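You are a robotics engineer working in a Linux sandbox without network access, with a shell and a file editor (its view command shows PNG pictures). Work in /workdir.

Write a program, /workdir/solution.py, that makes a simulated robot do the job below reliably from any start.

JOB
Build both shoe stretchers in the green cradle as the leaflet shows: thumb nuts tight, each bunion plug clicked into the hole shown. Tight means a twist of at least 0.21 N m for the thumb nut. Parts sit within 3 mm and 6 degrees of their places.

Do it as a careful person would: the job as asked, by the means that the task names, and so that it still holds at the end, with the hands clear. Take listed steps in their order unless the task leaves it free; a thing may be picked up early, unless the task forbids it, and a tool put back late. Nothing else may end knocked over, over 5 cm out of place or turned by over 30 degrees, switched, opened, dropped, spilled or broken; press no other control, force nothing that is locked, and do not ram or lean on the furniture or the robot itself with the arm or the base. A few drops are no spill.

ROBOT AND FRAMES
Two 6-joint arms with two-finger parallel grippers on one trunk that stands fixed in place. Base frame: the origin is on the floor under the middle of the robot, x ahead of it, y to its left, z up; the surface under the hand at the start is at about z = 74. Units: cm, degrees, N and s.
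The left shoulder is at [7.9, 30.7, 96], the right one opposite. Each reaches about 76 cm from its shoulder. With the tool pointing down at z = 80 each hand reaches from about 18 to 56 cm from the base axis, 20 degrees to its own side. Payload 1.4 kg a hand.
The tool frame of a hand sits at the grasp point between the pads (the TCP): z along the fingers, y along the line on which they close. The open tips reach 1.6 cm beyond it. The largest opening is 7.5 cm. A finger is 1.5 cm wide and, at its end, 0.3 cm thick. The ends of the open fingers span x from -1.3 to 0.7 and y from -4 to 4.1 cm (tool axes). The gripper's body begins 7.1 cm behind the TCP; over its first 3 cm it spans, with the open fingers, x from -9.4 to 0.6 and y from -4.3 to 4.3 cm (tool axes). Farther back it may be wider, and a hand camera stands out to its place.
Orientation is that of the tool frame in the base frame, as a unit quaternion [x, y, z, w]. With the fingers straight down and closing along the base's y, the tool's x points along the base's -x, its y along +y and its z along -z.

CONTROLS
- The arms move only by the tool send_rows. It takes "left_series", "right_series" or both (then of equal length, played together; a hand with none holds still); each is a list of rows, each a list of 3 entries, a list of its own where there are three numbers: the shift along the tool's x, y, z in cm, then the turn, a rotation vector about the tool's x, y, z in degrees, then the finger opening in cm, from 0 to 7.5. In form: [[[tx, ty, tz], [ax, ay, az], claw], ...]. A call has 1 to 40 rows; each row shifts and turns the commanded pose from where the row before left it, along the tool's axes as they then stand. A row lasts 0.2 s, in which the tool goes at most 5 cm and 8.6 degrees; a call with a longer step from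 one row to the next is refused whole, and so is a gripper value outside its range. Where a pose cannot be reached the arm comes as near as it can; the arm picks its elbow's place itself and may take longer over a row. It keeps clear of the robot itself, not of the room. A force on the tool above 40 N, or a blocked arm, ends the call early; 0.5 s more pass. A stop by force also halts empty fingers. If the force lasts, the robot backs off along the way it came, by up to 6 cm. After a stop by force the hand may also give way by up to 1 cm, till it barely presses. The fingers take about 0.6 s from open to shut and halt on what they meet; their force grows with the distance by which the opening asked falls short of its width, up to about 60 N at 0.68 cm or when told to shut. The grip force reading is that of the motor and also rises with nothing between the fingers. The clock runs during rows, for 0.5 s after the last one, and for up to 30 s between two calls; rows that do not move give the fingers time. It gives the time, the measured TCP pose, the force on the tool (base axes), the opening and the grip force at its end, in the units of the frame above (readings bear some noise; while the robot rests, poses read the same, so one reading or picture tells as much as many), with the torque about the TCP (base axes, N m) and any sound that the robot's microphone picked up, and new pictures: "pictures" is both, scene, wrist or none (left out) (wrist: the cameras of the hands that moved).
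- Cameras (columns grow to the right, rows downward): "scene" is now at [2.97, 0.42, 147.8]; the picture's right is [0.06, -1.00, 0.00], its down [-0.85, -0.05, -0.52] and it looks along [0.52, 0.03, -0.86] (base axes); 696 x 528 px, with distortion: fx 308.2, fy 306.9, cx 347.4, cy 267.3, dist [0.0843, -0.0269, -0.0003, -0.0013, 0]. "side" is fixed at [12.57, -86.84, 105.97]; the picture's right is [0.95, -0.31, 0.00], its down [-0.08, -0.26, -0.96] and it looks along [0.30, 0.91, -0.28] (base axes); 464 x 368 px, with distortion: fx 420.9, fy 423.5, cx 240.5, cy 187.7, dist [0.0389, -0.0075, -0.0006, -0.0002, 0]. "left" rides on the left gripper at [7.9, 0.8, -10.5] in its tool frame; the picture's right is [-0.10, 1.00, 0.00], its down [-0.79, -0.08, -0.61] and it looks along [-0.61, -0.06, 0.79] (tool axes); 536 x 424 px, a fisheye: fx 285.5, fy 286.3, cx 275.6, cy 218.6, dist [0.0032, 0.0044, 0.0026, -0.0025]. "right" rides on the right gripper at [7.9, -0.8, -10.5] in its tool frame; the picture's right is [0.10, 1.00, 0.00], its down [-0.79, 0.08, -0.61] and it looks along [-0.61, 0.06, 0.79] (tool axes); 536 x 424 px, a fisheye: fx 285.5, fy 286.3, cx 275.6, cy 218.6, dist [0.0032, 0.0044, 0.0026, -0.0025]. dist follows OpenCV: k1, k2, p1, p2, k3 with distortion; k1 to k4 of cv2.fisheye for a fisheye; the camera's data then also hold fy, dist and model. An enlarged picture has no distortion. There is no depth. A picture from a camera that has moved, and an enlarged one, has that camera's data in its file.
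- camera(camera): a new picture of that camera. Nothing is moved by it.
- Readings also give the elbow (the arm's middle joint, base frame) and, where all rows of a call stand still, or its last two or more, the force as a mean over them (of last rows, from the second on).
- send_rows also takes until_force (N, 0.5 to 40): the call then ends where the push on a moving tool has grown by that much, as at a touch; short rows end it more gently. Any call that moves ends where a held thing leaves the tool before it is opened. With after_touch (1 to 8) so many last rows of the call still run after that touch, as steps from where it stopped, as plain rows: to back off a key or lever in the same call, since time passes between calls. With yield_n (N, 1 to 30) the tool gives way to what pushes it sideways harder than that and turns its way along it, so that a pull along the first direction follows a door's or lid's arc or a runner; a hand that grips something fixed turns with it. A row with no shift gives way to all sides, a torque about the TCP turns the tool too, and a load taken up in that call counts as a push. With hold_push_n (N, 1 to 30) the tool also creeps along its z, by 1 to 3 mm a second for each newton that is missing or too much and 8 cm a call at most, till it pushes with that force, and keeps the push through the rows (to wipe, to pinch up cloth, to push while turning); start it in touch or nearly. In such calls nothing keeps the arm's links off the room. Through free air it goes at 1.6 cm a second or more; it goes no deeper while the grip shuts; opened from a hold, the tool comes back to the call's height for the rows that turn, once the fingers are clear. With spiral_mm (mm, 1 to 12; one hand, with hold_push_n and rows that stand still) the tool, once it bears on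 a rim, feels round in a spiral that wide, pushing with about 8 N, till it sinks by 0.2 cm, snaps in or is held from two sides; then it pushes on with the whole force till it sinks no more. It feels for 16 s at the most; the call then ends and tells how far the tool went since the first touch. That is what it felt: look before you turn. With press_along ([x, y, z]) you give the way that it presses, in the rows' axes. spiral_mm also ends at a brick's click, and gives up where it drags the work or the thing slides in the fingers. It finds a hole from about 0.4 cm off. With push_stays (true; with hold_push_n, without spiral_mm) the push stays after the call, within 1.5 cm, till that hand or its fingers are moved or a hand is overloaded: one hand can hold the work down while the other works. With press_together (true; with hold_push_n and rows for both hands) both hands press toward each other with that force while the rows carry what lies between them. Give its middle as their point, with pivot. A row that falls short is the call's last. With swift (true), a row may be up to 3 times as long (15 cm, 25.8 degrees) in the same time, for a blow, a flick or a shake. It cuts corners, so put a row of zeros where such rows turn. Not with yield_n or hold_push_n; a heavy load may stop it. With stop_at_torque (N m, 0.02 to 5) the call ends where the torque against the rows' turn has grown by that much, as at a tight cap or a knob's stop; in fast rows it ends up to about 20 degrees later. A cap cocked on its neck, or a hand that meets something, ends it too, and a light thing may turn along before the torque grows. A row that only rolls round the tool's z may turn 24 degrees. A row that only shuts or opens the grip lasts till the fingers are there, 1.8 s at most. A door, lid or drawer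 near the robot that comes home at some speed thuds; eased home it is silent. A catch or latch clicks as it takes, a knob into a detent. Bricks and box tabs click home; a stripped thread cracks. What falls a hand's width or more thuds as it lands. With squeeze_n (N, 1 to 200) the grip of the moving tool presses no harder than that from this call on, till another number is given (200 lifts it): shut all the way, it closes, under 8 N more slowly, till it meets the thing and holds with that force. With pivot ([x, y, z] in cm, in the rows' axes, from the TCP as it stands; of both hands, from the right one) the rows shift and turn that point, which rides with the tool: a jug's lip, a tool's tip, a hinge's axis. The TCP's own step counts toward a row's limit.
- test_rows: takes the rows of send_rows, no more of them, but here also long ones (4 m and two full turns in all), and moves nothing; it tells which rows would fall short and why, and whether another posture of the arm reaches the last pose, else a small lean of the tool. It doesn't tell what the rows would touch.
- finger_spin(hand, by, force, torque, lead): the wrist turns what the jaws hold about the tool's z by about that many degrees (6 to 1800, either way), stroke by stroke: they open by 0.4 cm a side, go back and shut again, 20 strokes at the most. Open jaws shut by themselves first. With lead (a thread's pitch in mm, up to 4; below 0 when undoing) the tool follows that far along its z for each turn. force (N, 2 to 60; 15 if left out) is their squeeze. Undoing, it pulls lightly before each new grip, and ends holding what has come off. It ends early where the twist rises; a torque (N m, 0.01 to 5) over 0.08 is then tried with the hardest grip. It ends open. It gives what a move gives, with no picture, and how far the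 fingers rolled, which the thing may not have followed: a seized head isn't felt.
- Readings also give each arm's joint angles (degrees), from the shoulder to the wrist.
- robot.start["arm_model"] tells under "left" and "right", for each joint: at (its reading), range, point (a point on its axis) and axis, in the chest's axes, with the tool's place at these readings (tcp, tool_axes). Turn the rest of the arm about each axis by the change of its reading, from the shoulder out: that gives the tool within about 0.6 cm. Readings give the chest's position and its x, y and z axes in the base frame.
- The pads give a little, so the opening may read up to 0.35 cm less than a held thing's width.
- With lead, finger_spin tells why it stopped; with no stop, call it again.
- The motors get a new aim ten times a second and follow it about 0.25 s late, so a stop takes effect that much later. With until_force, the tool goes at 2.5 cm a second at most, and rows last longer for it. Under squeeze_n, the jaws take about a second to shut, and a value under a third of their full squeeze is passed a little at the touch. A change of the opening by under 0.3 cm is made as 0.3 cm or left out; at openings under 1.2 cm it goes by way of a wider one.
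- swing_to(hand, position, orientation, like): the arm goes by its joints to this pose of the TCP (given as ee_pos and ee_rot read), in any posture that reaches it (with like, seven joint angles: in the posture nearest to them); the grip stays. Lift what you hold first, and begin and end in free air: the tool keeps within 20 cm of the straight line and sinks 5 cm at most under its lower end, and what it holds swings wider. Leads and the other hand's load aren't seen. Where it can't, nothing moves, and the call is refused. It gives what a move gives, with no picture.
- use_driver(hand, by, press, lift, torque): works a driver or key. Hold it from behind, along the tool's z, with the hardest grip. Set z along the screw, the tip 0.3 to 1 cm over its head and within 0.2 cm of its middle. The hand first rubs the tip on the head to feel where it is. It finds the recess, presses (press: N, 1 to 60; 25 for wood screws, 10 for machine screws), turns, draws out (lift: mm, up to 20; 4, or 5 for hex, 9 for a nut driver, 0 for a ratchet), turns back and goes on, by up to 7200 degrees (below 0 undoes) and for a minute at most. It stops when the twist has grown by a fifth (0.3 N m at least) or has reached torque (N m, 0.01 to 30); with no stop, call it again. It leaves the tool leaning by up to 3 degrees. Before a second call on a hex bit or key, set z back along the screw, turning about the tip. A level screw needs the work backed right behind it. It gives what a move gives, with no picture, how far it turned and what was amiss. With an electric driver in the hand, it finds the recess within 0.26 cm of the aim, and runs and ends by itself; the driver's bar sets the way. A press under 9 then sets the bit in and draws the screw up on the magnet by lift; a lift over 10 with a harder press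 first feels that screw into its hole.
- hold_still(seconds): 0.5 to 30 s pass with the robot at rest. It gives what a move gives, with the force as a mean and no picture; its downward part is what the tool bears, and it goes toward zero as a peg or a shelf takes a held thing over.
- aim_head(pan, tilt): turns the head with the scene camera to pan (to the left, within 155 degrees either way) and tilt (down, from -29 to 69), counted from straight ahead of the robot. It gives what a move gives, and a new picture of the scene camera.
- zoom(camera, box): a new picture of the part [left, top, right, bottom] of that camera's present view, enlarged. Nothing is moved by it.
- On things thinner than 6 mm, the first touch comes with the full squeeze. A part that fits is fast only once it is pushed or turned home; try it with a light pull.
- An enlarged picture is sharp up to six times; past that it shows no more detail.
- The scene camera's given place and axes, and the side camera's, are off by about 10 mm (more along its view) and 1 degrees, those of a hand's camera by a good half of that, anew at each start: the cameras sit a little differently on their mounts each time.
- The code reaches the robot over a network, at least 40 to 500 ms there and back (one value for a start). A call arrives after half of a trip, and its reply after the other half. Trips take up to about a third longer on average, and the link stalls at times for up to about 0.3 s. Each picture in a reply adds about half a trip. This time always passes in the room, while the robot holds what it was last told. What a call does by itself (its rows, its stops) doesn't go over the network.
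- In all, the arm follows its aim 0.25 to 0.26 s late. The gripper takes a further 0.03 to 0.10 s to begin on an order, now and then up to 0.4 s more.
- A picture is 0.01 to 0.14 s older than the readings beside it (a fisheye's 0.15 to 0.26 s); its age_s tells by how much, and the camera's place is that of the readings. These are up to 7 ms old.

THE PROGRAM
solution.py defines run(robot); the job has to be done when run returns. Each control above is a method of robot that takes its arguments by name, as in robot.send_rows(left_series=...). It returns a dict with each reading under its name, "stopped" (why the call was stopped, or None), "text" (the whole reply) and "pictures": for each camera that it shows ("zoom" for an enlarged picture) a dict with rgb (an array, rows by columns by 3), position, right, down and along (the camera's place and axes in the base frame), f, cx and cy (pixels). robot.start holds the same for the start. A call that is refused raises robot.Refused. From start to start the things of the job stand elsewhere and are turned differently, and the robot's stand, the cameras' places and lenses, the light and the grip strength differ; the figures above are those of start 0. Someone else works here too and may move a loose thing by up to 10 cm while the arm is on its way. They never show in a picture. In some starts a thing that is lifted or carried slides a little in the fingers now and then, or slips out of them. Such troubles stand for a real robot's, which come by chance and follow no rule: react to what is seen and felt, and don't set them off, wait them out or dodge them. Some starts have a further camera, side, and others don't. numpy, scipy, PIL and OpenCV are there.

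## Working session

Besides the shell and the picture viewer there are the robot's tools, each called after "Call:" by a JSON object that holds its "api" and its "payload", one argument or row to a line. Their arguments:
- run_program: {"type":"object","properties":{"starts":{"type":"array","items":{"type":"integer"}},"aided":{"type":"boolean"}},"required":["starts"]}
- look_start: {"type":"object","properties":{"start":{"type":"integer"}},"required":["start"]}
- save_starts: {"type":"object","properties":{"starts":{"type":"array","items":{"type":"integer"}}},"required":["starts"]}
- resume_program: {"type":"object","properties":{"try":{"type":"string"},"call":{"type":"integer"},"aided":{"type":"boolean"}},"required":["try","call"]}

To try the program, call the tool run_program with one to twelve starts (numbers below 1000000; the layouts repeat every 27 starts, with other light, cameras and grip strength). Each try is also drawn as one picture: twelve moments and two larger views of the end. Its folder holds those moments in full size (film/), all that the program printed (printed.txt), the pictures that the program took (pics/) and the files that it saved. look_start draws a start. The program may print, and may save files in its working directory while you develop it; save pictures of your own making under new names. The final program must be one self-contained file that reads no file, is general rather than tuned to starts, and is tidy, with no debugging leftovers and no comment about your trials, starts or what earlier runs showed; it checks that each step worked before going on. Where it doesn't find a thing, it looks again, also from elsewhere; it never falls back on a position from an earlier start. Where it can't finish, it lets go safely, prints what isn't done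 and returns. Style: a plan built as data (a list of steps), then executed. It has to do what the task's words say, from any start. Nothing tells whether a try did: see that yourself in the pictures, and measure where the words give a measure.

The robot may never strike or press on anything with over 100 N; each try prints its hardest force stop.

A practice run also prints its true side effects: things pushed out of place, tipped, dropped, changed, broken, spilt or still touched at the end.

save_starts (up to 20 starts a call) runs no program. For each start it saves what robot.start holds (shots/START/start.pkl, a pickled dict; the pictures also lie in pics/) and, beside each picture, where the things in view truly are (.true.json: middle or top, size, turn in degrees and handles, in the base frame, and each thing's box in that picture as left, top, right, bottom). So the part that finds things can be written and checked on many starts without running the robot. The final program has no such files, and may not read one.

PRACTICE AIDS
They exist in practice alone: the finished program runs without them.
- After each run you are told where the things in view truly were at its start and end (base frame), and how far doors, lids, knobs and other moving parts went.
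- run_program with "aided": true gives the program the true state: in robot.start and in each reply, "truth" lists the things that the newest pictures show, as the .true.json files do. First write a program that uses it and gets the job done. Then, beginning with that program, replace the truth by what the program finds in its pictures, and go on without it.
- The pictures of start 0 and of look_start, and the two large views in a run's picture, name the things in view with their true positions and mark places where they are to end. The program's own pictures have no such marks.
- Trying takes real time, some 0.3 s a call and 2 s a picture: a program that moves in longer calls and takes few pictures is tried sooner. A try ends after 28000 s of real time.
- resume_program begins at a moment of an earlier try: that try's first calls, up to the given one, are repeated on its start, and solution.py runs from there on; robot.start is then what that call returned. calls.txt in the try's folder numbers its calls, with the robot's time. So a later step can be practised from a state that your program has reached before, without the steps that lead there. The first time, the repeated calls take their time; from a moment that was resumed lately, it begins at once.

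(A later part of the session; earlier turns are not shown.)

```bash
cd /workdir && cat p/70_plan.py p/80_job.py
```

```text
# ---------------------------------------------------------------------------------- planning

HOVER = 4.5
RELEASE = 0.55          # how much wider than a part the fingers open at its place
Leg = namedtuple('Leg', 'arm grip start goal final price')


def strain(arm, tools):
    """A cost for how awkward these tool poses are for the arm; infinite out of reach."""
    slack = np.minimum(*[arm.chain.slack(arm.rough_joints(shift(0, 0, up) @ tools)) for up in (0, HOVER + 1)])
    lean = np.arccos(np.clip(-tools[..., 2, 2], -1, 1)) / DEG
    askew = np.abs(np.arcsin(np.clip(tools[..., 2, 1], -1, 1))) / DEG
    cost = (np.maximum(0, 32 - slack) / 12) ** 2 + (lean / 42) ** 2 + (askew / 12) ** 2
    return np.where((slack > 4) & (lean < 66) & (askew < 32), cost, np.inf)


def handling(arm, kind, poses, relief, openings):
    """For each grip, the least cost of holding the part at one of these poses, and that pose."""
    tools = poses[:, None] @ kind.tools
    cost = strain(arm, tools)
    some = np.isfinite(cost)
    cost[some] += relief.crowding(tools[some], np.broadcast_to(openings, cost.shape)[some])
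    return cost.min(0) + [g.cost for g in kind.grips], poses[cost.argmin(0)]


def stages(kind, relief):
    """Poses at which a part can be put down on free flat ground, and a cost for each."""
    spots = np.array([(x, side * y, 0.) for x in np.arange(-13.5, 14, 3) for y in np.arange(1.5, 37, 3) for side in (1, -1)])
    found = []
    for rest in kind.stages:
        for R in spins(360 if kind.round and rest[2, 2] > 0.99 else 15) @ rest:
            poses = pose(R, spots - R @ kind.shape.middle)
            floor = relief.height(spots)
            poses[:, 2, 3] = floor + kind.height(R)
            under = kind.hull @ R.T + poses[:, None, :3, 3]
            free = (relief.height(under, -1) < floor[:, None] + 0.02).all(1) & (relief.height(under) > floor[:, None] - 0.02).all(1)
            found.append(poses[free & (floor < DECK) & ((floor < 0.02) | (not kind.round))])
    poses = np.concatenate(found)
    edge = np.minimum(17.8 - np.abs(poses[:, 0, 3]), 10)
    return poses, 4 + 0.1 * (10 - edge)


def plan(arms, part, goals, relief):
    """The first leg of the cheapest way to get a part to one of the goals, put down at most twice between."""
    kind = part.kind
    widths, openings = np.array([(g.width, g.opening) for g in kind.grips]).T
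    first, start_poses = map(np.array, zip(*[handling(arm, kind, kind.alike(part.T), relief, openings) for arm in arms]))
    last, goal_poses = map(np.array, zip(*[handling(arm, kind, goals, relief, widths + RELEASE) for arm in arms]))
    for a, g in part.barred:
        first[a, g] += 3
    if not np.isfinite(first).any() or not np.isfinite(last).any():
        raise Trouble(f'neither hand can {"place" if np.isfinite(first).any() else "get at"} the {kind.name}')
    a, g = np.unravel_index(np.argmin(first + last), first.shape)
    price = (first + last)[a, g]
    direct = Leg(arms[a], g, start_poses[a, g], goal_poses[a, g], True, price)
    if price < first.min() + last.min() + 6:
        return direct

    poses, tolls = stages(kind, relief)
    step = 360 if not kind.round else 30 if kind is NUT else 180
    variants = np.array([kind.alike(T, step) for T in poses])
    extra = np.array([g.cost for g in kind.grips])
    cost, place = np.full((len(poses), *first.shape), np.inf), np.zeros((len(poses), *first.shape), int)
    for rest in np.unique(np.round(poses[:, 2, :3], 2), axis=0):
        some = np.flatnonzero(np.abs(poses[:, 2, :3] - rest).max(1) < 0.02)
        for v in range(variants.shape[1]):
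            tools = variants[some[0], v] @ kind.tools
            lowest = ((HAND + HAND_SPREAD * 3) @ tools[:, 2, :3].T + tools[:, 2, 3]).min(0) - poses[some[0], 2, 3]
            grips = np.flatnonzero((lowest + kind.height(poses[some[0], :3, :3]) > 0.08) & (np.abs(tools[:, 2, 1]) < 0.2))
            for a, arm in enumerate(arms):
                cells = np.ix_(some, [a], grips)
                new = (strain(arm, variants[some, v][:, None] @ kind.tools[grips]) + extra[grips])[:, None]
                place[cells], cost[cells] = np.where(new < cost[cells], v, place[cells]), np.minimum(new, cost[cells])
    checked = np.zeros(len(poses), bool)
    while True:
        arrive, leave = (cost + first).min((1, 2)) + tolls, (cost + last).min((1, 2))
        via = (cost + (cost + (leave + tolls)[:, None, None]).min(0)).min((1, 2))
        back = (cost + (cost + arrive[:, None, None]).min(0)).min((1, 2)) + tolls + leave
        total = arrive + np.minimum(leave, via)
        best = np.argmin(total)
        if total[best] >= price:
            if np.isfinite(price):
                return direct
            raise Trouble(f'found no way to bring the {kind.name} to its place')
        needed = [best] + [np.argmin(back)] * int(via[best] < leave[best])
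        if checked[needed].all():
            a, g = np.unravel_index(np.argmin(cost[best] + first), first.shape)
            return Leg(arms[a], g, start_poses[a, g], variants[best, place[best, a, g]], False, total[best])
        order = np.argsort(np.minimum(total, back))
        for s in {*needed, *order[~checked[order]][:25]} - {*np.flatnonzero(checked)}:
            a, g = np.nonzero(np.isfinite(cost[s]))
            cost[s, a, g] += relief.crowding(variants[s, place[s, a, g]] @ kind.tools[g], openings[g])
            checked[s] = True


def route(arm, goal, relief, claw):
    """Joint angles that take the hand, with what it holds, over everything to the goal's joint angles."""
    points = np.vstack([HAND + HAND_SPREAD * max(claw, arm.width), HAND + HAND_SPREAD * min(claw, arm.width)])
    if arm.held:
        points = np.vstack([points, apply(arm.held.in_hand, arm.held.kind.hull)])
    chain, ends = arm.chain, [arm.q, goal]
    tools = [arm.model(q, arm.play)[0] for q in ends]

    def raised(T, up):
        q = np.clip(arm.rough_joints(shift(0, 0, up) @ T), chain.limits[:, 0] + 4 * DEG, chain.limits[:, 1] - 4 * DEG)
        q[2] = max(q[2], chain.zero[2] + LEAST_BEND + 8 * DEG)
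        return q

    def gap(q):
        world = apply(arm.model(q, arm.play)[0], points)
        return (world[:, 2] - relief.height(world, -1)).min()

    def steps(a, b):
        A, B = chain.forward(a)[0], chain.forward(b)[0]
        count = int(max(np.linalg.norm(A[:3, 3] - B[:3, 3]) / 3.5, np.abs(a - b).max() / (6.5 * DEG))) + 1
        return [a + (b - a) * k / count for k in range(1, count + 1)]

    middle = (ends[0] + ends[1]) / 2
    home = np.r_[middle[0], 22 * DEG, 88 * DEG, 58 * DEG, 90 * DEG, middle[5]]
    for detour in ([], [home]):
        for height in (0, 4, 6.5, 9, 11.5, 14, 18, 23):
            tops = [raised(T, height - T[2, 3]) if height > T[2, 3] + 0.5 else q for T, q in zip(tools, ends)]
            stops = [tops[0], *detour, tops[1]]
            across = [q for a, b in zip(stops, stops[1:]) for q in steps(a, b)]
            if all(gap(q) > min(1.5, gap(tops[0]) - 0.1, gap(tops[1]) - 0.1) and gap(q) > 0.6 for q in across):
                up = steps(ends[0], tops[0]) + tops[:1] if tops[0] is not ends[0] else []
                down = tops[1:] + steps(tops[1], ends[1]) if tops[1] is not ends[1] else []
                return up + across + down
    raise Trouble(f'found no free way for the {arm.name} hand')


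def viewpoint(arm, target, distance, relief, slant=0, earlier=()):
    """The easiest tool pose, and its cost, from which the hand's camera sees the target at about this slant.

    It keeps away from the lines of sight of earlier views.
    """
    R = (spins(15)[:, None] @ turn(np.arange(-30, 50, 10)[:, None] * DEG * -Y) @ np.diag([-1., 1, -1])).reshape(-1, 3, 3)
    sight = arm.camera[:3, :3] @ unit(np.array([0, -0.2, 1]))
    tools, rays = pose(R, target - R @ (arm.camera[:3, 3] + distance * sight)), R @ sight
    cost = strain(arm, tools) + relief.crowding(shift(0, 0, -2) @ tools, 7.5)
    cost += ((np.arccos(-rays[:, 2]) / DEG - slant) / (15 if slant else 33)) ** 2
    for view in earlier:
        cost += 10 * np.exp(5 * (rays @ unit(target - view.T[:3, 3]) - 1))
    way = target + rays[:, None] * np.arange(-8, -1.9, 0.5)[:, None]
    cost += 10 * (way[..., 2] < relief.height(way, 3)).any(1)
    return tools[np.argmin(cost)], cost.min()


# ---------------------------------------------------------------------------------- looking

class Workshop:
    """The robot at the bench: it finds the parts, and moves its hands among them."""

    def __init__(self, robot, wanted):
        self.robot, self.wanted, self.arms = robot, wanted, [Arm(robot, 'left'), Arm(robot, 'right')]
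        self.scene, self.head, self.parked = None, None, set()

    def park(self, arm):
        """Takes a hand out of the way, beside the bench."""
        if arm not in self.parked:
            goal = arm.chain.solve(arm.to_bench @ pose(np.diag([-1., 1, -1]), (24, 54 * arm.side, 98)))
            if self.scene:
                arm.follow(route(arm, goal, self.scene.relief(arm.held), arm.claw))
            else:
                arm.follow(np.linspace(arm.q, goal, 12)[1:])
            self.parked.add(arm)

    def travel(self, arm, T, claw=None):
        """Brings a hand to a pose, over everything in between."""
        self.park(next(other for other in self.arms if other is not arm))
        self.parked.discard(arm)
        claw = arm.claw if claw is None else claw
        arm.follow(route(arm, arm.joints(T), self.scene.relief(arm.held), arm.width if arm.held else claw), claw)

    def find_bench(self):
        """Finds the green cradle with the head's camera, which sets the bench frame."""
        grid = np.stack(np.meshgrid(np.arange(15, 95, 0.5), np.arange(-60, 60, 0.5), TABLE_TOP - TABLE + DECK), -1)[:, :, 0]
        for pan in (5, 30, -20):
            picture = self.robot.aim_head(pan=pan, tilt=56)['pictures']['scene']
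            view = View(picture)
            pixels = view.project(grid)
            F, inside = sample(tones(view.rgb), pixels), view.inside(pixels)
            red, yellow, _ = np.moveaxis(F - np.median(F[inside], 0), 2, 0)
            green = cv2.morphologyEx(((red < -0.17) & (yellow > -0.2) & inside).astype(np.uint8), cv2.MORPH_OPEN, np.ones((5, 5)))
            _, labels = cv2.connectedComponents(green)
            spots = grid[labels == 1 + np.argmax(np.bincount(labels.ravel(), minlength=2)[1:])]
            if not 550 < len(spots) / 4 < 950:
                continue
            middle, _, angle = cv2.minAreaRect(spots[:, :2].astype(np.float32))
            to_bench = inverse(pose(turn(((angle + 45) % 90 - 45) * DEG * Z), (*middle, TABLE_TOP - TABLE)))
            view, bench = View(picture, to_bench), Body(BENCH, np.eye(4))
            align([view], [bench], eye=Body(None, view.T, doubt(1.2, 1.2, 1, 1.5)))
            if bench.match > 0.3:
                self.scene, self.head = Scene(to_bench), view
                self.scene.find_leaflet(view)
                for arm in self.arms:
                    arm.refer_to(to_bench)
                return
        raise Trouble('the green cradle is not in sight')

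    def head_views(self):
        """Enlarged pictures of both halves of the bench."""
        for arm in self.arms:
            self.park(arm)
        (x0, x1, y0, y1), views = WORK_AREA, []
        for area in ((x0, x1, -3, y1), (x0, x1, y0, 3)):
            box = self.head.box(rectangle(*area, 0))
            views.append(View(self.robot.zoom(camera='scene', box=box)['pictures']['zoom']))
            views[-1].T = self.head.T
        align([self.head, *views], [self.scene.bench], self.scene.parts, Body(None, self.head.T, doubt(0.4, 0.4, 0.4, 0.4)))
        return views

    def look(self, arm, view=None):
        """Corrects the poses of the tool, of what it holds and of all other parts in a picture from the hand."""
        view = view or arm.picture()
        eye, held = Body(None, arm.tool(), arm.tool_cov()), arm.held
        if held:
            held.T, held.cov = eye.T @ held.grasp, held.play(eye.T, 0.08, 1.5)
        shown = [part for part in self.scene.parts if view.inside(view.project(apply(part.T, part.kind.hull))).any()]
        for part in self.scene.parts:
            part.match, part.shown = 0., 0
        for part in shown:
            part.cov = part.cov + RESTING
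        align([view], [self.scene.bench, *shown], [self.scene.leaflet], eye, held)
        arm.learn(eye.T, eye.cov)
        if held:
            slid = Part(held.kind, held.T, held.play(eye.T, 0.4, 6))
            align([view], [slid], self.scene.others(held))
            if slid.match > held.match + 0.07:
                held.T, held.match = slid.T, slid.match
                held.grasp = held.kind.nearest(inverse(eye.T) @ slid.T, held.grasp)
            held.in_hand = held.kind.nearest(inverse(eye.T) @ held.T, held.grasp)
        return view

    def view_of(self, target, distance, slant=0, earlier=(), arms=None, claw=7.5):
        """Takes the better placed hand to where its camera sees the target. Returns that arm, if there is one."""
        relief, target = self.scene.relief(), np.array(target, float)
        options = [(*viewpoint(arm, target, distance, relief, slant, earlier), arm) for arm in arms or self.arms]
        T, cost, arm = min(options, key=lambda option: option[1] + 1.5 * (option[2] in self.parked))
        if np.isfinite(cost):
            self.travel(arm, T, claw)
            return arm

    def survey(self):
        """Finds the bench and the parts, and lets each arm learn where its hand truly is."""
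        for arm in self.arms:
            self.park(arm)
        self.find_bench()
        views = self.head_views()
        self.scene.find(self.wanted, views)
        for arm in self.arms:
            for x, y, distance, claw in ((-3, 16, 34, 7.5), (6, 32, 30, 2.), (-8, 36, 28, 4.)):
                if self.view_of((x, y * arm.side, 0), distance, arms=[arm], claw=claw):
                    view = arm.picture()
                    arm.find_mount(view)
                    views.append(self.look(arm, view))
        self.scene.find(self.wanted, views)

    def search(self, kind):
        """Looks over the whole bench anew, and then from close by, till no part of this kind is missing."""
        views = self.head_views()
        self.scene.forget(views)
        if kind not in self.scene.find(self.wanted, views):
            return
        for unusual in (False, True):
            for x, y in ((0, -36), (0, 34), (12, 18), (12, -18), (-10, -18), (-10, 18), (0, 0), (20, -40), (20, 36)):
                if kind not in self.scene.find(self.wanted, views, unusual, views[-1:] if len(views) > 2 else views):
                    return
                arm = self.view_of((x, y, 0), 28, 30 * unusual)
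                if arm:
                    views.append(self.look(arm))
            views = views[:2]

    def examine(self, part):
        """Looks closely at a round part from two sides to learn which way it points."""
        views = []
        for _ in range(2):
            middle = apply(part.T, part.kind.anchor)
            arm = self.view_of(middle, 19, 50, views)
            if arm:
                part.cov = doubt(0.2, 0.15, 5, 5)
                view = self.look(arm)
                self.confirm(part)
                views.append(arm.picture(view.box(middle + rectangle(-2, 2, -2, 2, 0))))
        self.scene.orient(part, views)
        return views

    def confirm(self, part):
        """Gives a part up for lost if the last picture does not show it where it was."""
        if part.shown and part.match < 0.8 * GOOD_MATCH:
            self.scene.parts.remove(part)
            raise Trouble(f'the {part.kind.name} is not where it was')
```

```bash
cd /workdir && cat p/90_build.py hook.py devlib.py mk sm e8.py
```

```text
# ---------------------------------------------------------------------------------- building

Step = namedtuple('Step', 'name kind base place fixing')
TIGHT = 0.32            # N m, with a margin over what is asked
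FINGERTIPS = np.array([0.2, 0, 1.6])


class Builder(Workshop):
    """Carries out steps, each of which brings one part to its place and fixes it there."""

    def __init__(self, robot, steps):
        super().__init__(robot, Counter(step.kind for step in steps))
        self.placed, self.done = {}, set()

    def goal(self, step):
        return self.placed[step.base].T @ step.place if step.base else step.place

    def offsets(self, step, part):
        """How far the part's seats are from their places: the most sideways and the most upward."""
        miss = apply(part.T, part.kind.seats) - apply(self.goal(step), part.kind.seats)
        return np.hypot(miss[:, 0], miss[:, 1]).max(), miss[:, 2].max()

    def choose(self, step):
        """The loose part that is best for this step, looked for anew if need be."""
        def loose():
            return [part for part in self.scene.parts if part.kind is step.kind and not part.seated]

        def price(part):
            try:
                return self.leg(step, part).price
            except Trouble:
                return np.inf

        if sum(part.kind is step.kind for part in self.scene.parts) < self.wanted[step.kind]:
            self.search(step.kind)
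        if not loose():
            raise Trouble(f'found no {step.kind.name}')
        return min(loose(), key=price) if len(loose()) > 1 else loose()[0]

    def leg(self, step, part):
        return plan(self.arms, part, step.kind.alike(shift(0, 0, step.kind.slide) @ self.goal(step)), self.scene.relief(part))

    def pick(self, part, leg):
        """Takes a part up, after looking at it from right above."""
        arm, kind, grip = leg.arm, part.kind, part.kind.grips[leg.grip]

        def over(height):
            return shift(0, 0, height) @ kind.nearest(part.T, leg.start) @ grip.tool

        self.travel(arm, over(HOVER), grip.opening)
        for height in (2.2, 0):
            part.cov = part.cov + doubt(0.1, 0.02, 0.4, 1.5)
            self.look(arm)
            self.confirm(part)
            arm.move(over(height), step=0.8, free=height > 0)
        self.look(arm)
        if np.linalg.norm(between(arm.tool(), over(0))[:3]) > 0.15:
            arm.move(over(0), free=False)
        part.take_up(arm.tool(), grip)
        arm.grip(0, kind.squeeze, 6)
        arm.held = part
        if not grip.width - 0.45 < arm.width < grip.width + 0.3:
            part.barred.append((self.arms.index(arm), leg.grip))
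            self.let_go(arm)
            raise Trouble(f'the fingers missed the {kind.name}')
        arm.move(shift(0, 0, HOVER) @ arm.tool(), free=False)
        self.look(arm)

    def let_go(self, arm, opening=None):
        """Opens the fingers, lifts the hand and looks at how the part has come to rest."""
        part = arm.held
        part.T = arm.tool() @ part.in_hand
        arm.grip(opening or part.grip.opening, wait=3)
        arm.held = None
        arm.move(shift(0, 0, HOVER) @ arm.tool(), free=False)
        part.cov = doubt(0.2, 0.2, 3, 3)
        return self.look(arm)

    def put_down(self, arm, goal):
        """Sets the held part down on free ground."""
        part = arm.held
        self.travel(arm, shift(0, 0, 2.5) @ goal @ inverse(part.in_hand))
        self.look(arm)
        arm.move(shift(0, 0, -0.15) @ goal @ inverse(part.in_hand), step=0.5, free=False)
        view = self.let_go(arm)
        part.barred = []
        self.confirm(part)
        self.scene.lay(part, [view])

    def insert(self, step, arm, planned):
        """Lowers the held part onto its seats, trying afresh until they engage."""
        part, kind = arm.held, step.kind

        def over(height):
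            return shift(0, 0, height) @ kind.nearest(self.goal(step), planned) @ inverse(part.in_hand)

        def engaged():
            for body in self.placed.values():
                body.cov = body.cov + doubt(0.05, 0, 0, 0.3)
            self.look(arm)
            aside, up = self.offsets(step, part)
            return up < kind.gap - 0.25 and aside < 0.3

        self.travel(arm, over(kind.gap + 2))
        for attempt in range(8):
            self.look(arm)
            arm.move(over(kind.gap + 0.7), step=0.4)
            for _ in range(2):
                self.look(arm)
                seats = apply(part.in_hand, kind.seats)
                arm.settle(over(kind.gap), seats, 0.45)
            height = (apply(arm.tool(), seats) - apply(self.goal(step), kind.seats))[:, 2].mean()
            arm.sink(height - kind.gap + 1.1, seats.mean(0))
            if engaged():
                break
            arm.move(shift(0, 0, 1.6) @ arm.tool(), step=0.5, free=False)
        else:
            raise Trouble(f'the {kind.name} does not go in')
        if not step.fixing and kind.gap > 1:
            lowest = [up for up in (0, 0.3) if np.isfinite(self.scene.relief(part).crowding(over(up)[None], part.grip.width + RELEASE))]
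            arm.move(over(min(lowest, default=kind.slide)), step=0.5, free=False)
        else:
            arm.push(4, seats.mean(0))

    def do(self, step):
        for _ in range(6):
            part = self.choose(step)
            if part.kind.round:
                self.examine(part)
            leg = self.leg(step, part)
            self.pick(part, leg)
            if leg.final:
                self.insert(step, leg.arm, leg.goal)
                self.finish(step, leg.arm)
                return
            self.put_down(leg.arm, leg.goal)

    def finish(self, step, arm):
        part = arm.held
        self.let_go(arm, part.grip.width + RELEASE)
        part.T = pose(upright(part.T[:3, 2]) @ part.T[:3, :3], (*part.T[:2, 3], self.goal(step)[2, 3]))
        part.cov, part.seated, self.placed[step.name] = doubt(0.05, 0, 0, 0.5), True, part


def leaflet_steps():
    """The job as the leaflet shows it, in its order. Each place is given in the frame of the part under it."""
    lanes = {'beech': LANE, 'cedar': -LANE}
    steps = [Step(f'{wood} spindle', SPINDLE, None, shift(0, y, DECK), None) for wood, y in lanes.items()]
    steps += [Step(kind.name, kind, f'{wood} spindle', shift(8.64, 2.6 * side, 0.6), None) for (wood, side), kind in TOES.items()]
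    steps += [Step(kind.name, kind, f'{wood} spindle', shift(-9.4, 0, 2.2), None) for wood, kind in HEELS.items()]
    steps += [Step(f'{wood} thumb nut', NUT, f'{wood} spindle', shift(-9.4, 0, 5.9), 'screw') for wood in lanes]
    for kind, wood, side, hole in ((SMALL_PLUG, 'beech', 1, 4), (SMALL_PLUG, 'cedar', 1, 4), (SMALL_PLUG, 'beech', -1, 0),
                                   (SMALL_PLUG, 'cedar', -1, 0), (LARGE_PLUG, 'beech', 1, 2), (LARGE_PLUG, 'cedar', -1, 2),
                                   (LARGE_PLUG, 'cedar', 1, 0)):
        toe, (x, z) = TOES[wood, side].name, TOE_HOLES[hole]
        steps.append(Step(f'{kind.name} in the {toe}', kind, toe, shift(x, -HOLE_LINE * side, z), 'click'))
    return steps


# ======================= development hook
import pickle, time, os, traceback, io
np.set_printoptions(precision=2, suppress=True, linewidth=200)
LOG = []; BASE = [0]
DEVF = open('dev.txt', 'w')
def say(*a):
    print(f'[{BASE[0] + len(LOG)}]', *a, file=DEVF, flush=True)
USUAL = ('clock', 'left', 'right', 'chest', 'head pan', 'taken', 'stopped in')
class Rec:
    def __init__(self, robot):
        self._r, self.start, self.Refused = robot, robot.start, robot.Refused
    def __getattr__(self, name):
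        f = getattr(self._r, name)
        def call(**k):
            try:
                r = f(**k)
            except self.Refused as e:
                LOG.append((name, k, ('refused', str(e)))); say('REFUSED', name, e); raise
            LOG.append((name, k, slim(r)))
            if r.get('stopped'): say('stopped', name, r['stopped'])
            if name not in ('camera', 'zoom', 'aim_head'):
                odd = [l for l in r['text'].split('\n') if l and (not l.startswith(USUAL) or 'sound' in l)]
                if odd: say('TEXT', name, ' | '.join(odd)[:400])
            return r
        return call
def slim(r):
    if not isinstance(r, dict): return r
    r = dict(r)
    r['pictures'] = {n: {**p, 'rgb': cv2.imencode('.png', np.asarray(p['rgb']))[1]} for n, p in (r.get('pictures') or {}).items()}
    return r
def dump(robot):
    pickle.dump((slim(robot.start), LOG), open('log.pkl', 'wb'))
def overlay(view, bodies, sc=1, label=''):
    im = cv2.resize(np.clip(view.rgb, 0, 255).astype(np.uint8)[..., ::-1], None, fx=sc, fy=sc, interpolation=cv2.INTER_CUBIC)
    for b in [*bodies, *view.hand[:2]]:
        l = view.outline(b); ok = view.clear(l.points, bodies) if b in bodies else np.ones(len(l.points), bool)
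        for p, m in zip(np.round((l.pixels[ok] + .5) * sc - .5).astype(int), l.materials[ok]): im[p[1], p[0]] = (0, 0, 255) if m != 'crease' else (255, 255, 0)
    cv2.putText(im, label, (3, 14), 0, .45, (0, 255, 255), 1); return im
def describe(p):
    R = p.T[:3, :3]; return f"{p.kind.name[:14]:14s} {p.middle} tilt {np.arccos(np.clip(R[2,2],-1,1))/DEG:5.1f} yaw {(np.arctan2(R[1,2],R[0,2]) if p.kind.round else np.arctan2(R[1,0],R[0,0]))/DEG:6.1f} m {p.match:.2f} n {p.shown}"
def tw(t): return np.r_[t[:3], t[3:] / DEG]
def now(): return BASE[0] + len(LOG)
def wrap(cls, name):
    def deco(g):
        f = getattr(cls, name); setattr(cls, name, lambda self, *a, **k: g(f, self, *a, **k))
    return deco
def keep(name, im):
    os.makedirs('v', exist_ok=True); cv2.imwrite(f'v/{name}.jpg', im, [1, 92])
CUR = {}
@wrap(Workshop, 'look')
def _(f, self, arm, view=None):
    before = arm.tool(); view = f(self, arm, view); h = arm.held
    extra = f'held m {h.match:.2f}/{h.shown} vs grasp {tw(between(h.grasp, h.in_hand))}' if h else ''
    if h and CUR.get('insert'): extra += f" miss {tw(between(h.kind.nearest(self.goal(CUR['step']), h.T), h.T))}"
    say('  look', arm.name[0], 'corr', tw(between(before, arm.tool())), f'b {self.scene.bench.match:.2f}/{self.scene.bench.shown}', extra)
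    keep(f'{now():04d}', overlay(view, self.scene.bodies(), 1.5, str(now())))
    return view
@wrap(Workshop, 'survey')
def _(f, self):
    t = time.time(); f(self); say('survey', round(time.time() - t), 's; origin', inverse(self.arms[0].to_bench)[:3, 3])
    for p in self.scene.parts: say('  ', describe(p))
@wrap(Workshop, 'search')
def _(f, self, kind):
    old = list(self.scene.parts); t = time.time(); f(self, kind); say('SEARCH', kind.name, round(time.time() - t), 's')
    for p in old:
        if p not in self.scene.parts: say('   gone', describe(p))
    for p in self.scene.parts:
        if p not in old: say('   new', describe(p))
@wrap(Workshop, 'examine')
def _(f, self, part):
    views = f(self, part); say('examined', describe(part))
    if views: keep(f'{now():04d}x', np.hstack([cv2.resize(overlay(v, [part], 1.5), (400, 400)) for v in views]))
    return views
@wrap(Builder, 'pick')
def _(f, self, part, leg):
    g = part.kind.grips[leg.grip]; lean = lambda T: round(np.arccos(-(T @ g.tool)[2, 2]) / DEG)
    say('pick', describe(part), leg.arm.name, 'final' if leg.final else f'STAGE {leg.goal[:3, 3]}', f'price {leg.price:.1f} lean', lean(leg.start), lean(leg.goal), 'mid', g.middle)
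    f(self, part, leg); say('picked width', leg.arm.width, 'vs plan', tw(between(inverse(g.tool), part.in_hand)))
@wrap(Builder, 'insert')
def _(f, self, step, arm, planned):
    CUR.update(step=step, insert=True)
    try: return f(self, step, arm, planned)
    finally: CUR['insert'] = False
@wrap(Builder, 'let_go')
def _(f, self, arm, *a):
    part = arm.held; v = f(self, arm, *a); say('let go', describe(part), np.array(self.offsets(CUR['step'], part))); return v
@wrap(Arm, 'settle')
def _(f, self, T, seats, height, **k):
    n = now(); r = f(self, T, seats, height, **k)
    say('  settle', now() - n, 'moves; seats', (apply(self.tool(), seats) - apply(T, seats)).ravel(), 'bend', round((self.q[2] - self.chain.zero[2]) / DEG)); return r
for _n in ('sink', 'push', 'seek'):
    @wrap(Arm, _n)
    def _(f, self, *a, _n=_n):
        b = self.tool(); r = f(self, *a); say('  ' + _n.upper(), np.round(a[0], 2), '->', r, tw(between(b, self.tool())), self.reply[self.name + '_ft_force']); return r
SHARED = {**{k.name: k for k in [SPINDLE, *TOES.values(), *HEELS.values(), NUT, SMALL_PLUG, LARGE_PLUG]}}
SHARED.update({n + '/s': k.shape for n, k in list(SHARED.items())}); SHARED.update(bench=BENCH, leaflet=LEAFLET, palm=PALM, f1=FINGERS[1], f2=FINGERS[-1])
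CLASSES = {c.__name__: c for c in (Builder, Arm, Chain, View, Body, Part, Scene, Relief, Grip, Step)}
def save_state(b):
    ids = {id(v): n for n, v in {**SHARED, **CLASSES}.items()}; ids[id(b.robot)] = 'robot'; ids[id(b.scene.ground)] = 'ground'
    def flat(o, memo):
        if id(o) in ids: return ('@', ids[id(o)])
        if type(o).__name__ in ('Grip', 'Step'): return ('N', type(o).__name__, [flat(x, memo) for x in o])
        if type(o).__name__ in CLASSES:
            if id(o) not in memo:
                memo[id(o)] = None; memo[id(o)] = (type(o).__name__, {k: flat(v, memo) for k, v in o.__dict__.items() if k not in ('tones',)})
            return ('O', id(o))
        if isinstance(o, dict): return ('D', [(flat(k, memo), flat(v, memo)) for k, v in o.items() if k not in ('pictures', 'truth')])
        if isinstance(o, (list, tuple, set)): return ('L', type(o).__name__, [flat(x, memo) for x in o])
        return ('V', o)
    memo = {}; top = flat(b, memo); os.makedirs('st', exist_ok=True)
    pickle.dump((top, memo, now()), open(f'st/{now()}.pkl', 'wb'))
def load_state(path, robot):
    top, memo, n = pickle.load(open(path, 'rb')); BASE[0] = n
    shared = {**SHARED, **CLASSES, 'robot': robot, 'ground': Relief(pieces_of(Body(BENCH, np.eye(4))))}
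    objs = {i: CLASSES[c].__new__(CLASSES[c]) for i, (c, d) in memo.items()}
    def up(x):
        if x[0] == '@': return shared[x[1]]
        if x[0] == 'N': return CLASSES[x[1]](*map(up, x[2]))
        if x[0] == 'O': return objs[x[1]]
        if x[0] == 'D': return {up(k): up(v) for k, v in x[1]}
        if x[0] == 'L': return dict(list=list, tuple=tuple, set=set)[x[1]](map(up, x[2]))
        return x[1]
    for i, (c, d) in memo.items(): objs[i].__dict__.update({k: up(v) for k, v in d.items()})
    return up(top)
@wrap(Builder, 'do')
def _(f, self, step):
    if step.name in self.done: return f(self, step)
    CUR['step'] = step; say('=====', step.name, 'clock', self.arms[0].reply['clock']); save_state(self); return f(self, step)
import pickle,time,json,glob,sys,os
for f in sorted(glob.glob('/workdir/p/[0-9]*.py')): exec(compile(open(f).read(),f,'exec'))
np.set_printoptions(precision=2,suppress=True,linewidth=200)
def overlay(view,bodies,sc=1,label=''):
    im=cv2.resize(np.clip(view.rgb,0,255).astype(np.uint8)[...,::-1],None,fx=sc,fy=sc,interpolation=cv2.INTER_CUBIC)
    for b in [*bodies,*view.hand[:2]]:
        l=view.outline(b); ok=view.clear(l.points,bodies) if b in bodies else np.ones(len(l.points),bool)
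        for p,m in zip(np.round((l.pixels[ok]+.5)*sc-.5).astype(int),l.materials[ok]): im[p[1],p[0]]=(0,0,255) if m!='crease' else (255,255,0)
    cv2.putText(im,label,(3,14),0,.45,(0,255,255),1); return im
def tile(ims,cols,out='viz/m.png'):
    h=max(i.shape[0] for i in ims); w=max(i.shape[1] for i in ims); M=np.zeros(((len(ims)+cols-1)//cols*h,cols*w,3),np.uint8)
    for k,i in enumerate(ims): M[k//cols*h:k//cols*h+i.shape[0],k%cols*w:k%cols*w+i.shape[1]]=i
    cv2.imwrite(out,M)
def truth(s):
    T={}
    for f in glob.glob(f'/workdir/shots/{s}/pics/*.true.json'):
        for t in json.load(open(f))['things']: T[t['name'],tuple(t['centre'])]=t
    T=list(T.values()); c=[t for t in T if t['name']=='left cedar toe half'][0]['centre']
    return T,np.array([c[0]-7.6,c[1]+26.6,74.9])
KINDS={k.name:k for k in [SPINDLE,*TOES.values(),*HEELS.values(),NUT,SMALL_PLUG,LARGE_PLUG]}; KINDS['stretcher spindle']=SPINDLE
def describe(p):
    R=p.T[:3,:3]; return f"{p.kind.name[:14]:14s} {p.middle} tilt {np.arccos(np.clip(R[2,2],-1,1))/DEG:5.1f} yaw {(np.arctan2(R[1,2],R[0,2]) if p.kind.round else np.arctan2(R[1,0],R[0,0]))/DEG:6.1f} m {p.match:.2f} n {p.shown}"
def fat(r):
    if not isinstance(r,dict): return r
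    r=dict(r); r['pictures']={n:{**p,'rgb':cv2.imdecode(p['rgb'],1)} for n,p in r['pictures'].items()}; return r
class EndOfLog(BaseException): pass
class Replay:
    class Refused(Exception): pass
    def __init__(s,run,start='*',upto=10**9):
        st,s.log=pickle.load(open(glob.glob(f'/workdir/runs/{run:03d}_start{start}/log.pkl')[0],'rb')); s.start=fat(st); s.i=0; s.upto=upto
    def __getattr__(s,name):
        def call(**k):
            if s.i>=min(len(s.log),s.upto): raise EndOfLog()
            n,kk,r=s.log[s.i]
            if n!=name: raise EndOfLog(f'{s.i}: {n} logged, {name} asked')
            s.i+=1
            if isinstance(r,tuple): raise s.Refused(r[1])
            return fat(r)
        return call
WANTED = {SPINDLE: 2, **{k: 1 for k in TOES.values()}, **{k: 1 for k in HEELS.values()}, NUT: 2, SMALL_PLUG: 4, LARGE_PLUG: 3}
def cooked(d):
    v=View.__new__(View); v.__dict__.update(d); v.hand=[]; return v
def hooked():
    import os; d=os.getcwd(); os.chdir('/tmp'); exec(open('/workdir/hook.py').read(),globals()); os.chdir(d)
class NoRobot: start=None
LOGS={}
def logof(run,start):
    if (run,start) not in LOGS: LOGS[run,start]=pickle.load(open(f'/workdir/runs/{run:03d}_start{start}/log.pkl','rb'))
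    return LOGS[run,start][1]
def stateof(run,start,n): return load_state(f'/workdir/runs/{run:03d}_start{start}/st/{n}.pkl',NoRobot())
#!/bin/bash
cd /workdir; cat p/[0-9]*.py hook.py $1 > solution.py && python3 -m pyflakes solution.py 2>/dev/null | grep -v -E "redefinition|imported but" | head; python3 -c "compile(open('solution.py').read(),'s','exec')"
#!/bin/bash
# short summary of a dev log
grep -hE "settle|SINK|SEEK|PUSH|SPIN|=====|let go|stopped|TEXT|Trouble|SEARCH|Error|pick |examined|REFUSED|NOTE" runs/$1/dev.txt | cut -c1-${2:-140} | awk '/settle/{printf "s%s ", $3; next} {print}'
def spin(arm, **k):
    r = arm.robot.finger_spin(hand=arm.name, **k); b = arm.tool(); arm.read(r); arm.aim = None; arm.claw = arm.width
    say('SPIN', k, tw(between(b, arm.tool())), 'width', arm.width, 'q6', arm.q[5] / DEG)
def run(robot):
    robot = Rec(robot)
    try:
        steps = leaflet_steps(); b = Builder(robot, steps); b.survey()
        for step in steps[:8]: b.do(step)
        for step in steps[8:10]:
            b.do(step)
        save_state(b); say('END')
    except Exception:
        say(traceback.format_exc()); print(traceback.format_exc()[-300:])
    dump(robot)
```

```bash
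cd /workdir && cat e9.py e10.py t8.py && ls viz runs | head -100
```

```text
def run(robot):
    robot = Rec(robot)
    try:
        steps = leaflet_steps(); b = load_state('/workdir/runs/020_start0/st/363.pkl', robot); BASE[0] = 428
        step, arm = steps[8], b.arms[0]; arm.read(robot.start); arm.aim = None; arm.claw = 0
        CUR['step'] = step; nut = b.placed[step.name]
        rd = lambda: (arm.reply[arm.name + '_ft_force'], arm.reply[arm.name + '_wrist_torque'][2], round(arm.q[5] / DEG, 1), arm.width, arm.reply['clock'])
        arm.grip(0, 60, 3); c = shift(*arm.tool()[:3, 3]); T0 = arm.tool()
        for lead in [2.3] * 8 + [3.3] * 3 + [4.5] * 3 + [6] * 3 + [8] * 3:
            a = between(T0, arm.tool())[5] - lead * DEG
            q = arm.joints(c @ pose(turn(a * Z)) @ inverse(c) @ T0)
            arm.follow([q] * 3, free=False); say('lead', lead, *rd())
        arm.reset(); say('unloaded', *rd())
        arm.grip(4.); arm.move(shift(0, 0, 3) @ arm.tool(), free=False)
    except Exception:
        say(traceback.format_exc()); print(traceback.format_exc()[-300:])
    dump(robot)
def run(robot):
    robot = Rec(robot)
    try:
        steps = leaflet_steps(); b = load_state('/workdir/runs/027_start0/st/419.pkl', robot); BASE[0] = 432
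        step = CUR['step'] = steps[14]; arm = b.arms[0]; part = arm.held; arm.held = None
        arm.read(robot.start); arm.aim = None; arm.claw = arm.width; part.T = b.goal(step); part.cov = doubt(.03, .2, 0, 0)
        T = arm.tool(); tip = np.array([0.6, 0, 1.6]); top = apply(part.T, (0, 0, 1.4))
        T = pose(T[:3, :3], top - T[:3, :3] @ tip)
        arm.grip(0, 25, 3); b.look(arm)
        arm.move(shift(0, 0, .8) @ T, step=.5); b.look(arm); arm.settle(T, tip[None], .45); b.look(arm)
        say('NOTE before', np.array(b.offsets(step, part)), apply(arm.tool(), tip) - top)
        arm.sink(1., tip); b.look(arm); say('NOTE touch', np.array(b.offsets(step, part)), apply(arm.tool(), tip) - top)
        for f in (4, 8, 12, 16, 20, 25, 30):
            c = arm.push(f, tip); part.cov = doubt(.03, .2, 0, 0); b.look(arm); say('NOTE', f, c, np.array(b.offsets(step, part)), apply(arm.tool(), tip) - top)
            if c: break
        arm.move(shift(0, 0, 2) @ arm.tool(), free=False)
        say('END')
    except Exception:
        say(traceback.format_exc()); print(traceback.format_exc()[-300:])
    dump(robot)
exec(open('devlib.py').read())
class R: pass
steps=leaflet_steps()
seen=set()
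for s in range(17):
    T,o=truth(s); key=tuple(np.round(o,1))
    r=R(); r.start=pickle.load(open(f'shots/{s}/start.pkl','rb'))
    print(s,o,r.start['chest position'],end=' ')
    if key in seen: print(); continue
    seen.add(key)
    arms=[Arm(r,'left'),Arm(r,'right')]; tb=shift(*-o)
    for a in arms: a.refer_to(tb)
    sc=Scene(tb); placed={}
    out=[]
    for st in steps:
        goal=placed[st.base].T@st.place if st.base else st.place
        rel=sc.relief(); best=[]
        k=st.kind
        for arm in arms:
            poses=k.alike(shift(0,0,.5*(k in TOES.values()))@goal)
            tools=poses[:,None]@k.tools; cost=strain(arm,tools); some=np.isfinite(cost)
            op=np.broadcast_to([g.width+.5 for g in k.grips],cost.shape)
            cost[some]+=rel.crowding(tools[some],op[some]); cost+=[g.cost for g in k.grips]
            i,g=np.unravel_index(cost.argmin(),cost.shape)
            best.append((cost.min(),arm.name[0],round(np.arccos(-tools[i,g,2,2])/DEG),k.grips[g].middle[0]))
        b=min(best); out.append(f'{b[0]:.1f}{b[1]}{b[2]}'+('R' if b[3]<-4 else '')+('*' if max(best)[0]==np.inf else ''))
        placed[st.name]=p=Part(k,goal,None); sc.parts.append(p)
    print(' '.join(out))
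runs:
002_start0
004_start0
005_start3
006_start3
007_start0
008_start0
009_start0
010_start0
011_start0
012_start0
013_start1
013_start10
013_start11
013_start16
013_start2
013_start5
013_start6
013_start8
014_start1
015_start1
016_start0
017_start0
018_start3
019_start0
019_start3
020_start0
021_start0
022_start0
023_start0
024_start0
025_start0
026_start0
027_start0
028_start0

viz:
m.png
m2.png
m3.png
n.png
```

View /workdir/start0/pics/000_scene.png

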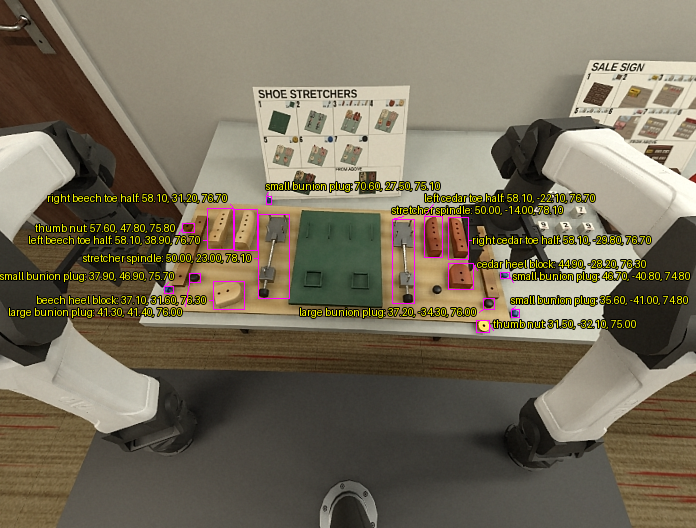

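```bash
cd /workdir && ls runs/024_start0 runs/027_start0 && for r in 023 024 025; do echo "--- $r"; cut -c1-200 runs/${r}_start0/dev.txt | tail -42; done
```

```text
runs/024_start0:
calls.txt
dev.txt
film
film.png
log.pkl
pics
printed.txt
solution.py
v

runs/027_start0:
calls.txt
dev.txt
film
film.png
log.pkl
pics
printed.txt
solution.py
st
v
--- 023
[467] TEXT finger_spin fingers rolled: 200.0 | strokes: 2
[467] SPIN [-0.59  0.   -0.37 -1.43  0.05] w 4.28 q6 85 clock 905.0 [4.8, 2.5, 0.2] [-0.06, 0.0, 0.02]
[468]   look r corr [ 0.08 -0.16 -0.08  0.01  0.04 -0.08] b 0.69/391 
[468] nut [0.04 0.44] tool [-0.28 -0.08  1.2 ]
[474] TEXT finger_spin fingers rolled: 200.0 | strokes: 2
[474] SPIN [-0.54 -0.08 -0.63  0.42  1.67] w 4.22 q6 84 clock 927.0 [1.5, 1.1, 0.8] [0.01, -0.02, 0.04]
[475]   look r corr [ 0.   -0.   -0.01  0.03 -0.01  0.05] b 0.68/449 
[475] nut [0.04 0.38] tool [-0.58 -0.22  0.93]
[481] TEXT finger_spin fingers rolled: 200.0 | strokes: 2
[481] SPIN [-0.52 -0.28 -0.45  0.37  1.6 ] w 4.22 q6 84 clock 948.7 [2.4, 1.6, 0.5] [-0.06, 0.04, 0.02]
[482]   look r corr [ 0.1  -0.11 -0.03 -0.05 -0.01 -0.15] b 0.67/453 
[482] nut [0.05 0.34] tool [-0.59 -0.4   0.97]
[488] TEXT finger_spin fingers rolled: 200.0 | strokes: 2
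[488] SPIN [-0.35 -0.04 -0.3  -0.57  0.23] w 4.18 q6 85 clock 970.5 [3.0, 0.9, 1.5] [0.03, 0.06, 0.07]
[489]   look r corr [ 0.04 -0.03  0.    0.08 -0.01  0.01] b 0.68/396 
[489] nut [0.03 0.29] tool [-0.23 -0.09  1.43]
[495] TEXT finger_spin fingers rolled: 200.0 | strokes: 2
[495] SPIN [-0.36  0.16 -0.05 -1.34  0.6 ] w 4.24 q6 84 clock 992.2 [3.9, 2.2, -0.2] [0.02, -0.06, 0.05]
[496]   look r corr [ 0.06 -0.07 -0.05  0.01 -0.05 -0.01] b 0.69/415 
[496] nut [0.03 0.22] tool [-0.24  0.06  1.53]
[502] TEXT finger_spin fingers rolled: 200.0 | strokes: 2
[502] SPIN [-0.47  0.12 -0.11 -1.87  0.67] w 4.27 q6 85 clock 1014.0 [4.1, 1.7, -0.1] [-0.08, 0.0, 0.05]
[503]   look r corr [ 0.09 -0.16 -0.05 -0.06  0.01 -0.14] b 0.67/388 
[503] nut [0.02 0.17] tool [-0.26 -0.07  1.25]
[509] TEXT finger_spin fingers rolled: 200.0 | strokes: 2
[509] SPIN [-0.31 -0.05 -0.   -2.07 -0.62] w 4.22 q6 84 clock 1036.0 [-0.3, 0.7, 0.6] [-0.05, -0.04, 0.03]
[510]   look r corr [-0.01  0.   -0.01  0.03  0.04  0.05] b 0.69/410 
[510] nut [0.02 0.12] tool [-0.14 -0.02  1.6 ]
[516] TEXT finger_spin fingers rolled: 200.0 | strokes: 2
[516] SPIN [-0.66 -0.07 -0.66 -0.64  1.39] w 4.22 q6 84 clock 1058.2 [2.1, 1.4, 1.8] [-0.08, -0.01, 0.04]
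[517]   look r corr [ 0.08 -0.1  -0.   -0.02 -0.   -0.14] b 0.68/461 
[517] nut [0.04 0.1 ] tool [-0.46 -0.18  1.02]
[523] TEXT finger_spin fingers rolled: 200.0 | strokes: 2
[523] SPIN [-0.56  0.39 -0.17 -1.59  0.24] w 4.25 q6 85 clock 1080.5 [4.4, 2.3, 0.6] [-0.05, 0.02, 0.06]
[524]   look r corr [ 0.01 -0.03 -0.04 -0.03  0.03  0.08] b 0.74/460 
[524] nut [0.02 0.02] tool [-0.45  0.37  1.36]
[530] stopped finger_spin the force on the tool changed by as much as was asked; the commanded pose is now the measured one
[530] TEXT finger_spin stopped: the force on the tool changed by as much as was asked; the commanded pose is now the measured one | fingers rolled: 69.0 | strokes: 2
[530] SPIN [0.51 0.4  2.71 0.81 0.17] w 7.49 q6 -1 clock 1148.3 [-4.1, -3.3, -1.6] [0.01, -0.01, -0.04]
[531]   look r corr [-0.05  0.08  0.02  0.19 -0.12 -0.06] b 0.78/437 
[531] nut [ 0.04 -0.01] tool [0.55 0.5  4.33]
[534] END
--- 024
[365]   look l corr [0.08 0.   0.04 0.02 0.05 0.07] b 0.78/280 
[368] stroke False [4.3, -2.6, 0.6] 0.08 -83.7 2.75 581.8
[370]   look l corr [ 0.01  0.01 -0.03 -0.11  0.18  0.09] b 0.71/564 
[370] nut [0.05 0.52] tool [ 0.01 -0.01  1.19]
[374] stroke False [5.1, -4.1, 0.8] 0.08 -83.8 2.69 603.2
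[376]   look l corr [-0.    0.01 -0.03 -0.09  0.1   0.12] b 0.72/564 
[376] nut [0.08 0.46] tool [ 0.01 -0.    1.22]
[380] stroke False [7.5, -4.7, -1.8] 0.05 -83.5 2.71 624.7
[382]   look l corr [ 0.01 -0.01 -0.02 -0.14  0.03  0.05] b 0.71/569 
[382] nut [0.08 0.42] tool [ 0.01 -0.    1.11]
[386] stroke False [4.7, -3.7, -0.7] 0.08 -83.6 2.74 647.5
[388]   look l corr [-0.01  0.02 -0.02 -0.07  0.07  0.12] b 0.72/565 
[388] nut [0.09 0.35] tool [0.02 0.01 1.12]
[392] stroke False [4.4, -2.7, -2.1] 0.06 -83.9 2.76 669.2
[394]   look l corr [-0.03 -0.01 -0.03 -0.09  0.04  0.05] b 0.72/569 
[394] nut [0.1  0.28] tool [0.04 0.07 1.02]
[398] stroke False [6.9, -4.5, -0.8] 0.03 -84.0 2.69 691.8
[400]   look l corr [-0.02  0.   -0.05 -0.04  0.06  0.07] b 0.72/564 
[400] nut [0.1  0.23] tool [ 0.   -0.03  1.05]
[404] stroke False [4.7, -2.7, 0.3] 0.09 -83.8 2.69 714.7
[406]   look l corr [-0.02  0.   -0.03 -0.03  0.06  0.07] b 0.72/570 
[406] nut [0.08 0.16] tool [0.05 0.04 1.15]
[410] stroke False [4.3, -4.1, -1.3] 0.04 -84.2 2.73 737.9
[412]   look l corr [-0.06 -0.04 -0.03 -0.03  0.09 -0.08] b 0.72/569 
[412] nut [0.09 0.11] tool [-0.01 -0.04  1.03]
[416] stroke False [4.7, -3.8, 0.2] 0.06 -83.9 2.76 758.4
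[418]   look l corr [ 0.   -0.01 -0.   -0.07  0.    0.04] b 0.72/562 
[418] nut [0.1  0.04] tool [0.06 0.03 1.09]
[422] stroke False [4.2, -2.3, 1.2] 0.08 -83.9 2.69 780.5
[424]   look l corr [-0.03 -0.04 -0.01 -0.09  0.04 -0.  ] b 0.72/571 
[424] nut [ 0.08 -0.01] tool [ 0.01 -0.01  1.1 ]
[428] stroke False [4.8, -2.9, 1.7] 0.16 -83.3 2.75 803.6
[430]   look l corr [-0.01 -0.03  0.01 -0.08  0.01 -0.  ] b 0.73/566 
[430] nut [ 0.08 -0.07] tool [ 0.1  -0.06  1.45]
[434] stopped send_rows stopped in row 19 (left hand): the held thing left the tool; the commanded pose is now the measured one
[434] Traceback (most recent call last):
  File "solution.py", line 1782, in run
    met = arm.follow([arm.joints(T) for T in ring(1.1)], free=False, torque=.12)
  File "solution.py", line 689, in follow
    raise Trouble(f'the {self.name} arm stopped: {stopped}')
<run_path>.Trouble: the left arm stopped: stopped in row 19 (left hand): the held thing left the tool; the commanded pose is now the measured one

--- 025
[398] stroke False [-1.2, 0.4, -0.8] 0.09 -83.7 2.72 702.9
[400]   look l corr [ 0.01  0.02  0.   -0.08  0.05  0.04] b 0.71/566 
[400] nut [0.1  0.23] tool [0.08 0.07 1.07]
[404] stroke False [3.3, -2.2, 0.0] 0.08 -83.6 2.67 723.7
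[406]   look l corr [-0.02 -0.01 -0.04 -0.03  0.11  0.02] b 0.72/566 
[406] nut [0.11 0.16] tool [ 0.1  -0.09  0.99]
[410] stroke False [3.7, -2.7, 0.9] 0.06 -83.5 2.67 745.6
[412]   look l corr [ 0.   -0.01 -0.02 -0.01  0.08 -0.02] b 0.72/561 
[412] nut [0.1  0.11] tool [ 0.1  -0.05  1.08]
[416] stroke False [4.0, -2.2, -0.2] 0.06 -83.5 2.69 766.6
[418]   look l corr [-0.01 -0.03 -0.01 -0.05  0.09 -0.05] b 0.72/555 
[418] nut [0.09 0.05] tool [ 0.17 -0.    1.08]
[422] stroke False [3.4, -3.2, 1.2] 0.11 -83.8 2.73 787.7
[424]   look l corr [-0.01 -0.04 -0.01 -0.05  0.09 -0.07] b 0.72/564 
[424] nut [ 0.1 -0. ] tool [ 0.07 -0.1   1.12]
[428] stopped send_rows stopped in row 23 (left hand): the torque grew by the amount asked; the commanded pose is now the measured one
[428] stroke True [-0.2, 0.7, 0.6] -0.08 -13.8 2.67 808.9
[431] stopped send_rows stopped in row 23 (left hand): the torque grew by the amount asked; the commanded pose is now the measured one
[431] tighten 0.3 True -9.6 [0.0, -0.3, -0.8] -0.05 -23.4 2.63 820.8
[434] stopped send_rows stopped in row 8 (left hand): the torque grew by the amount asked; the commanded pose is now the measured one
[434] tighten 0.3 True -0.8 [-0.5, 0.1, 0.3] 0.0 -24.3 2.63 825.7
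[437]   look l corr [-0.01 -0.07  0.05  0.05 -0.06 -0.02] b 0.74/561 
[437] nut [ 0.03 -0.08] tool [ 0.05 -0.04  1.19]
[441]   look r corr [-0.05  0.02 -0.01  0.21  0.03 -0.07] b 0.67/495 
[444] stroke False [3.6, 3.1, -0.4] 0.08 88.3 2.68 860.4
[446]   look r corr [ 0.06 -0.03  0.    0.01 -0.2   0.15] b 0.72/364 
[446] nut [0.05 0.54] tool [-0.07  0.12  0.91]
[450] stroke False [3.6, 2.5, -0.1] 0.05 89.0 2.69 886.9
[452]   look r corr [ 0.08 -0.06 -0.    0.01 -0.14  0.05] b 0.72/355 
[452] nut [0.06 0.49] tool [ 0.02 -0.06  0.9 ]
[456] stopped send_rows stopped in row 33 (right hand): the torque grew by the amount asked; the commanded pose is now the measured one
[456] stroke True [-6.0, -4.0, -2.2] -0.05 70.0 2.73 909.6
[459] tighten 0.3 False 22.3 [5.1, 3.1, 0.0] 0.1 92.3 2.69 924.1
[461] tighten 0.3 False 23.0 [3.2, 2.2, 0.8] 0.07 115.3 2.69 937.4
[462] Traceback (most recent call last):
  File "solution.py", line 1787, in run
    met = arm.follow([arm.joints(c @ pose(turn(-a * DEG * Z)) @ inverse(c) @ T) for a in np.arange(1, 39) * .6], free=False, torque=tq)
                      ~~~~~~~~~~^^^^^^^^^^^^^^^^^^^^^^^^^^^^^^^^^^^^^^^^^^^^^^^
  File "solution.py", line 640, in joints
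    raise Trouble(f'the {self.name} arm does not reach that far')
<run_path>.Trouble: the right arm does not reach that far
```

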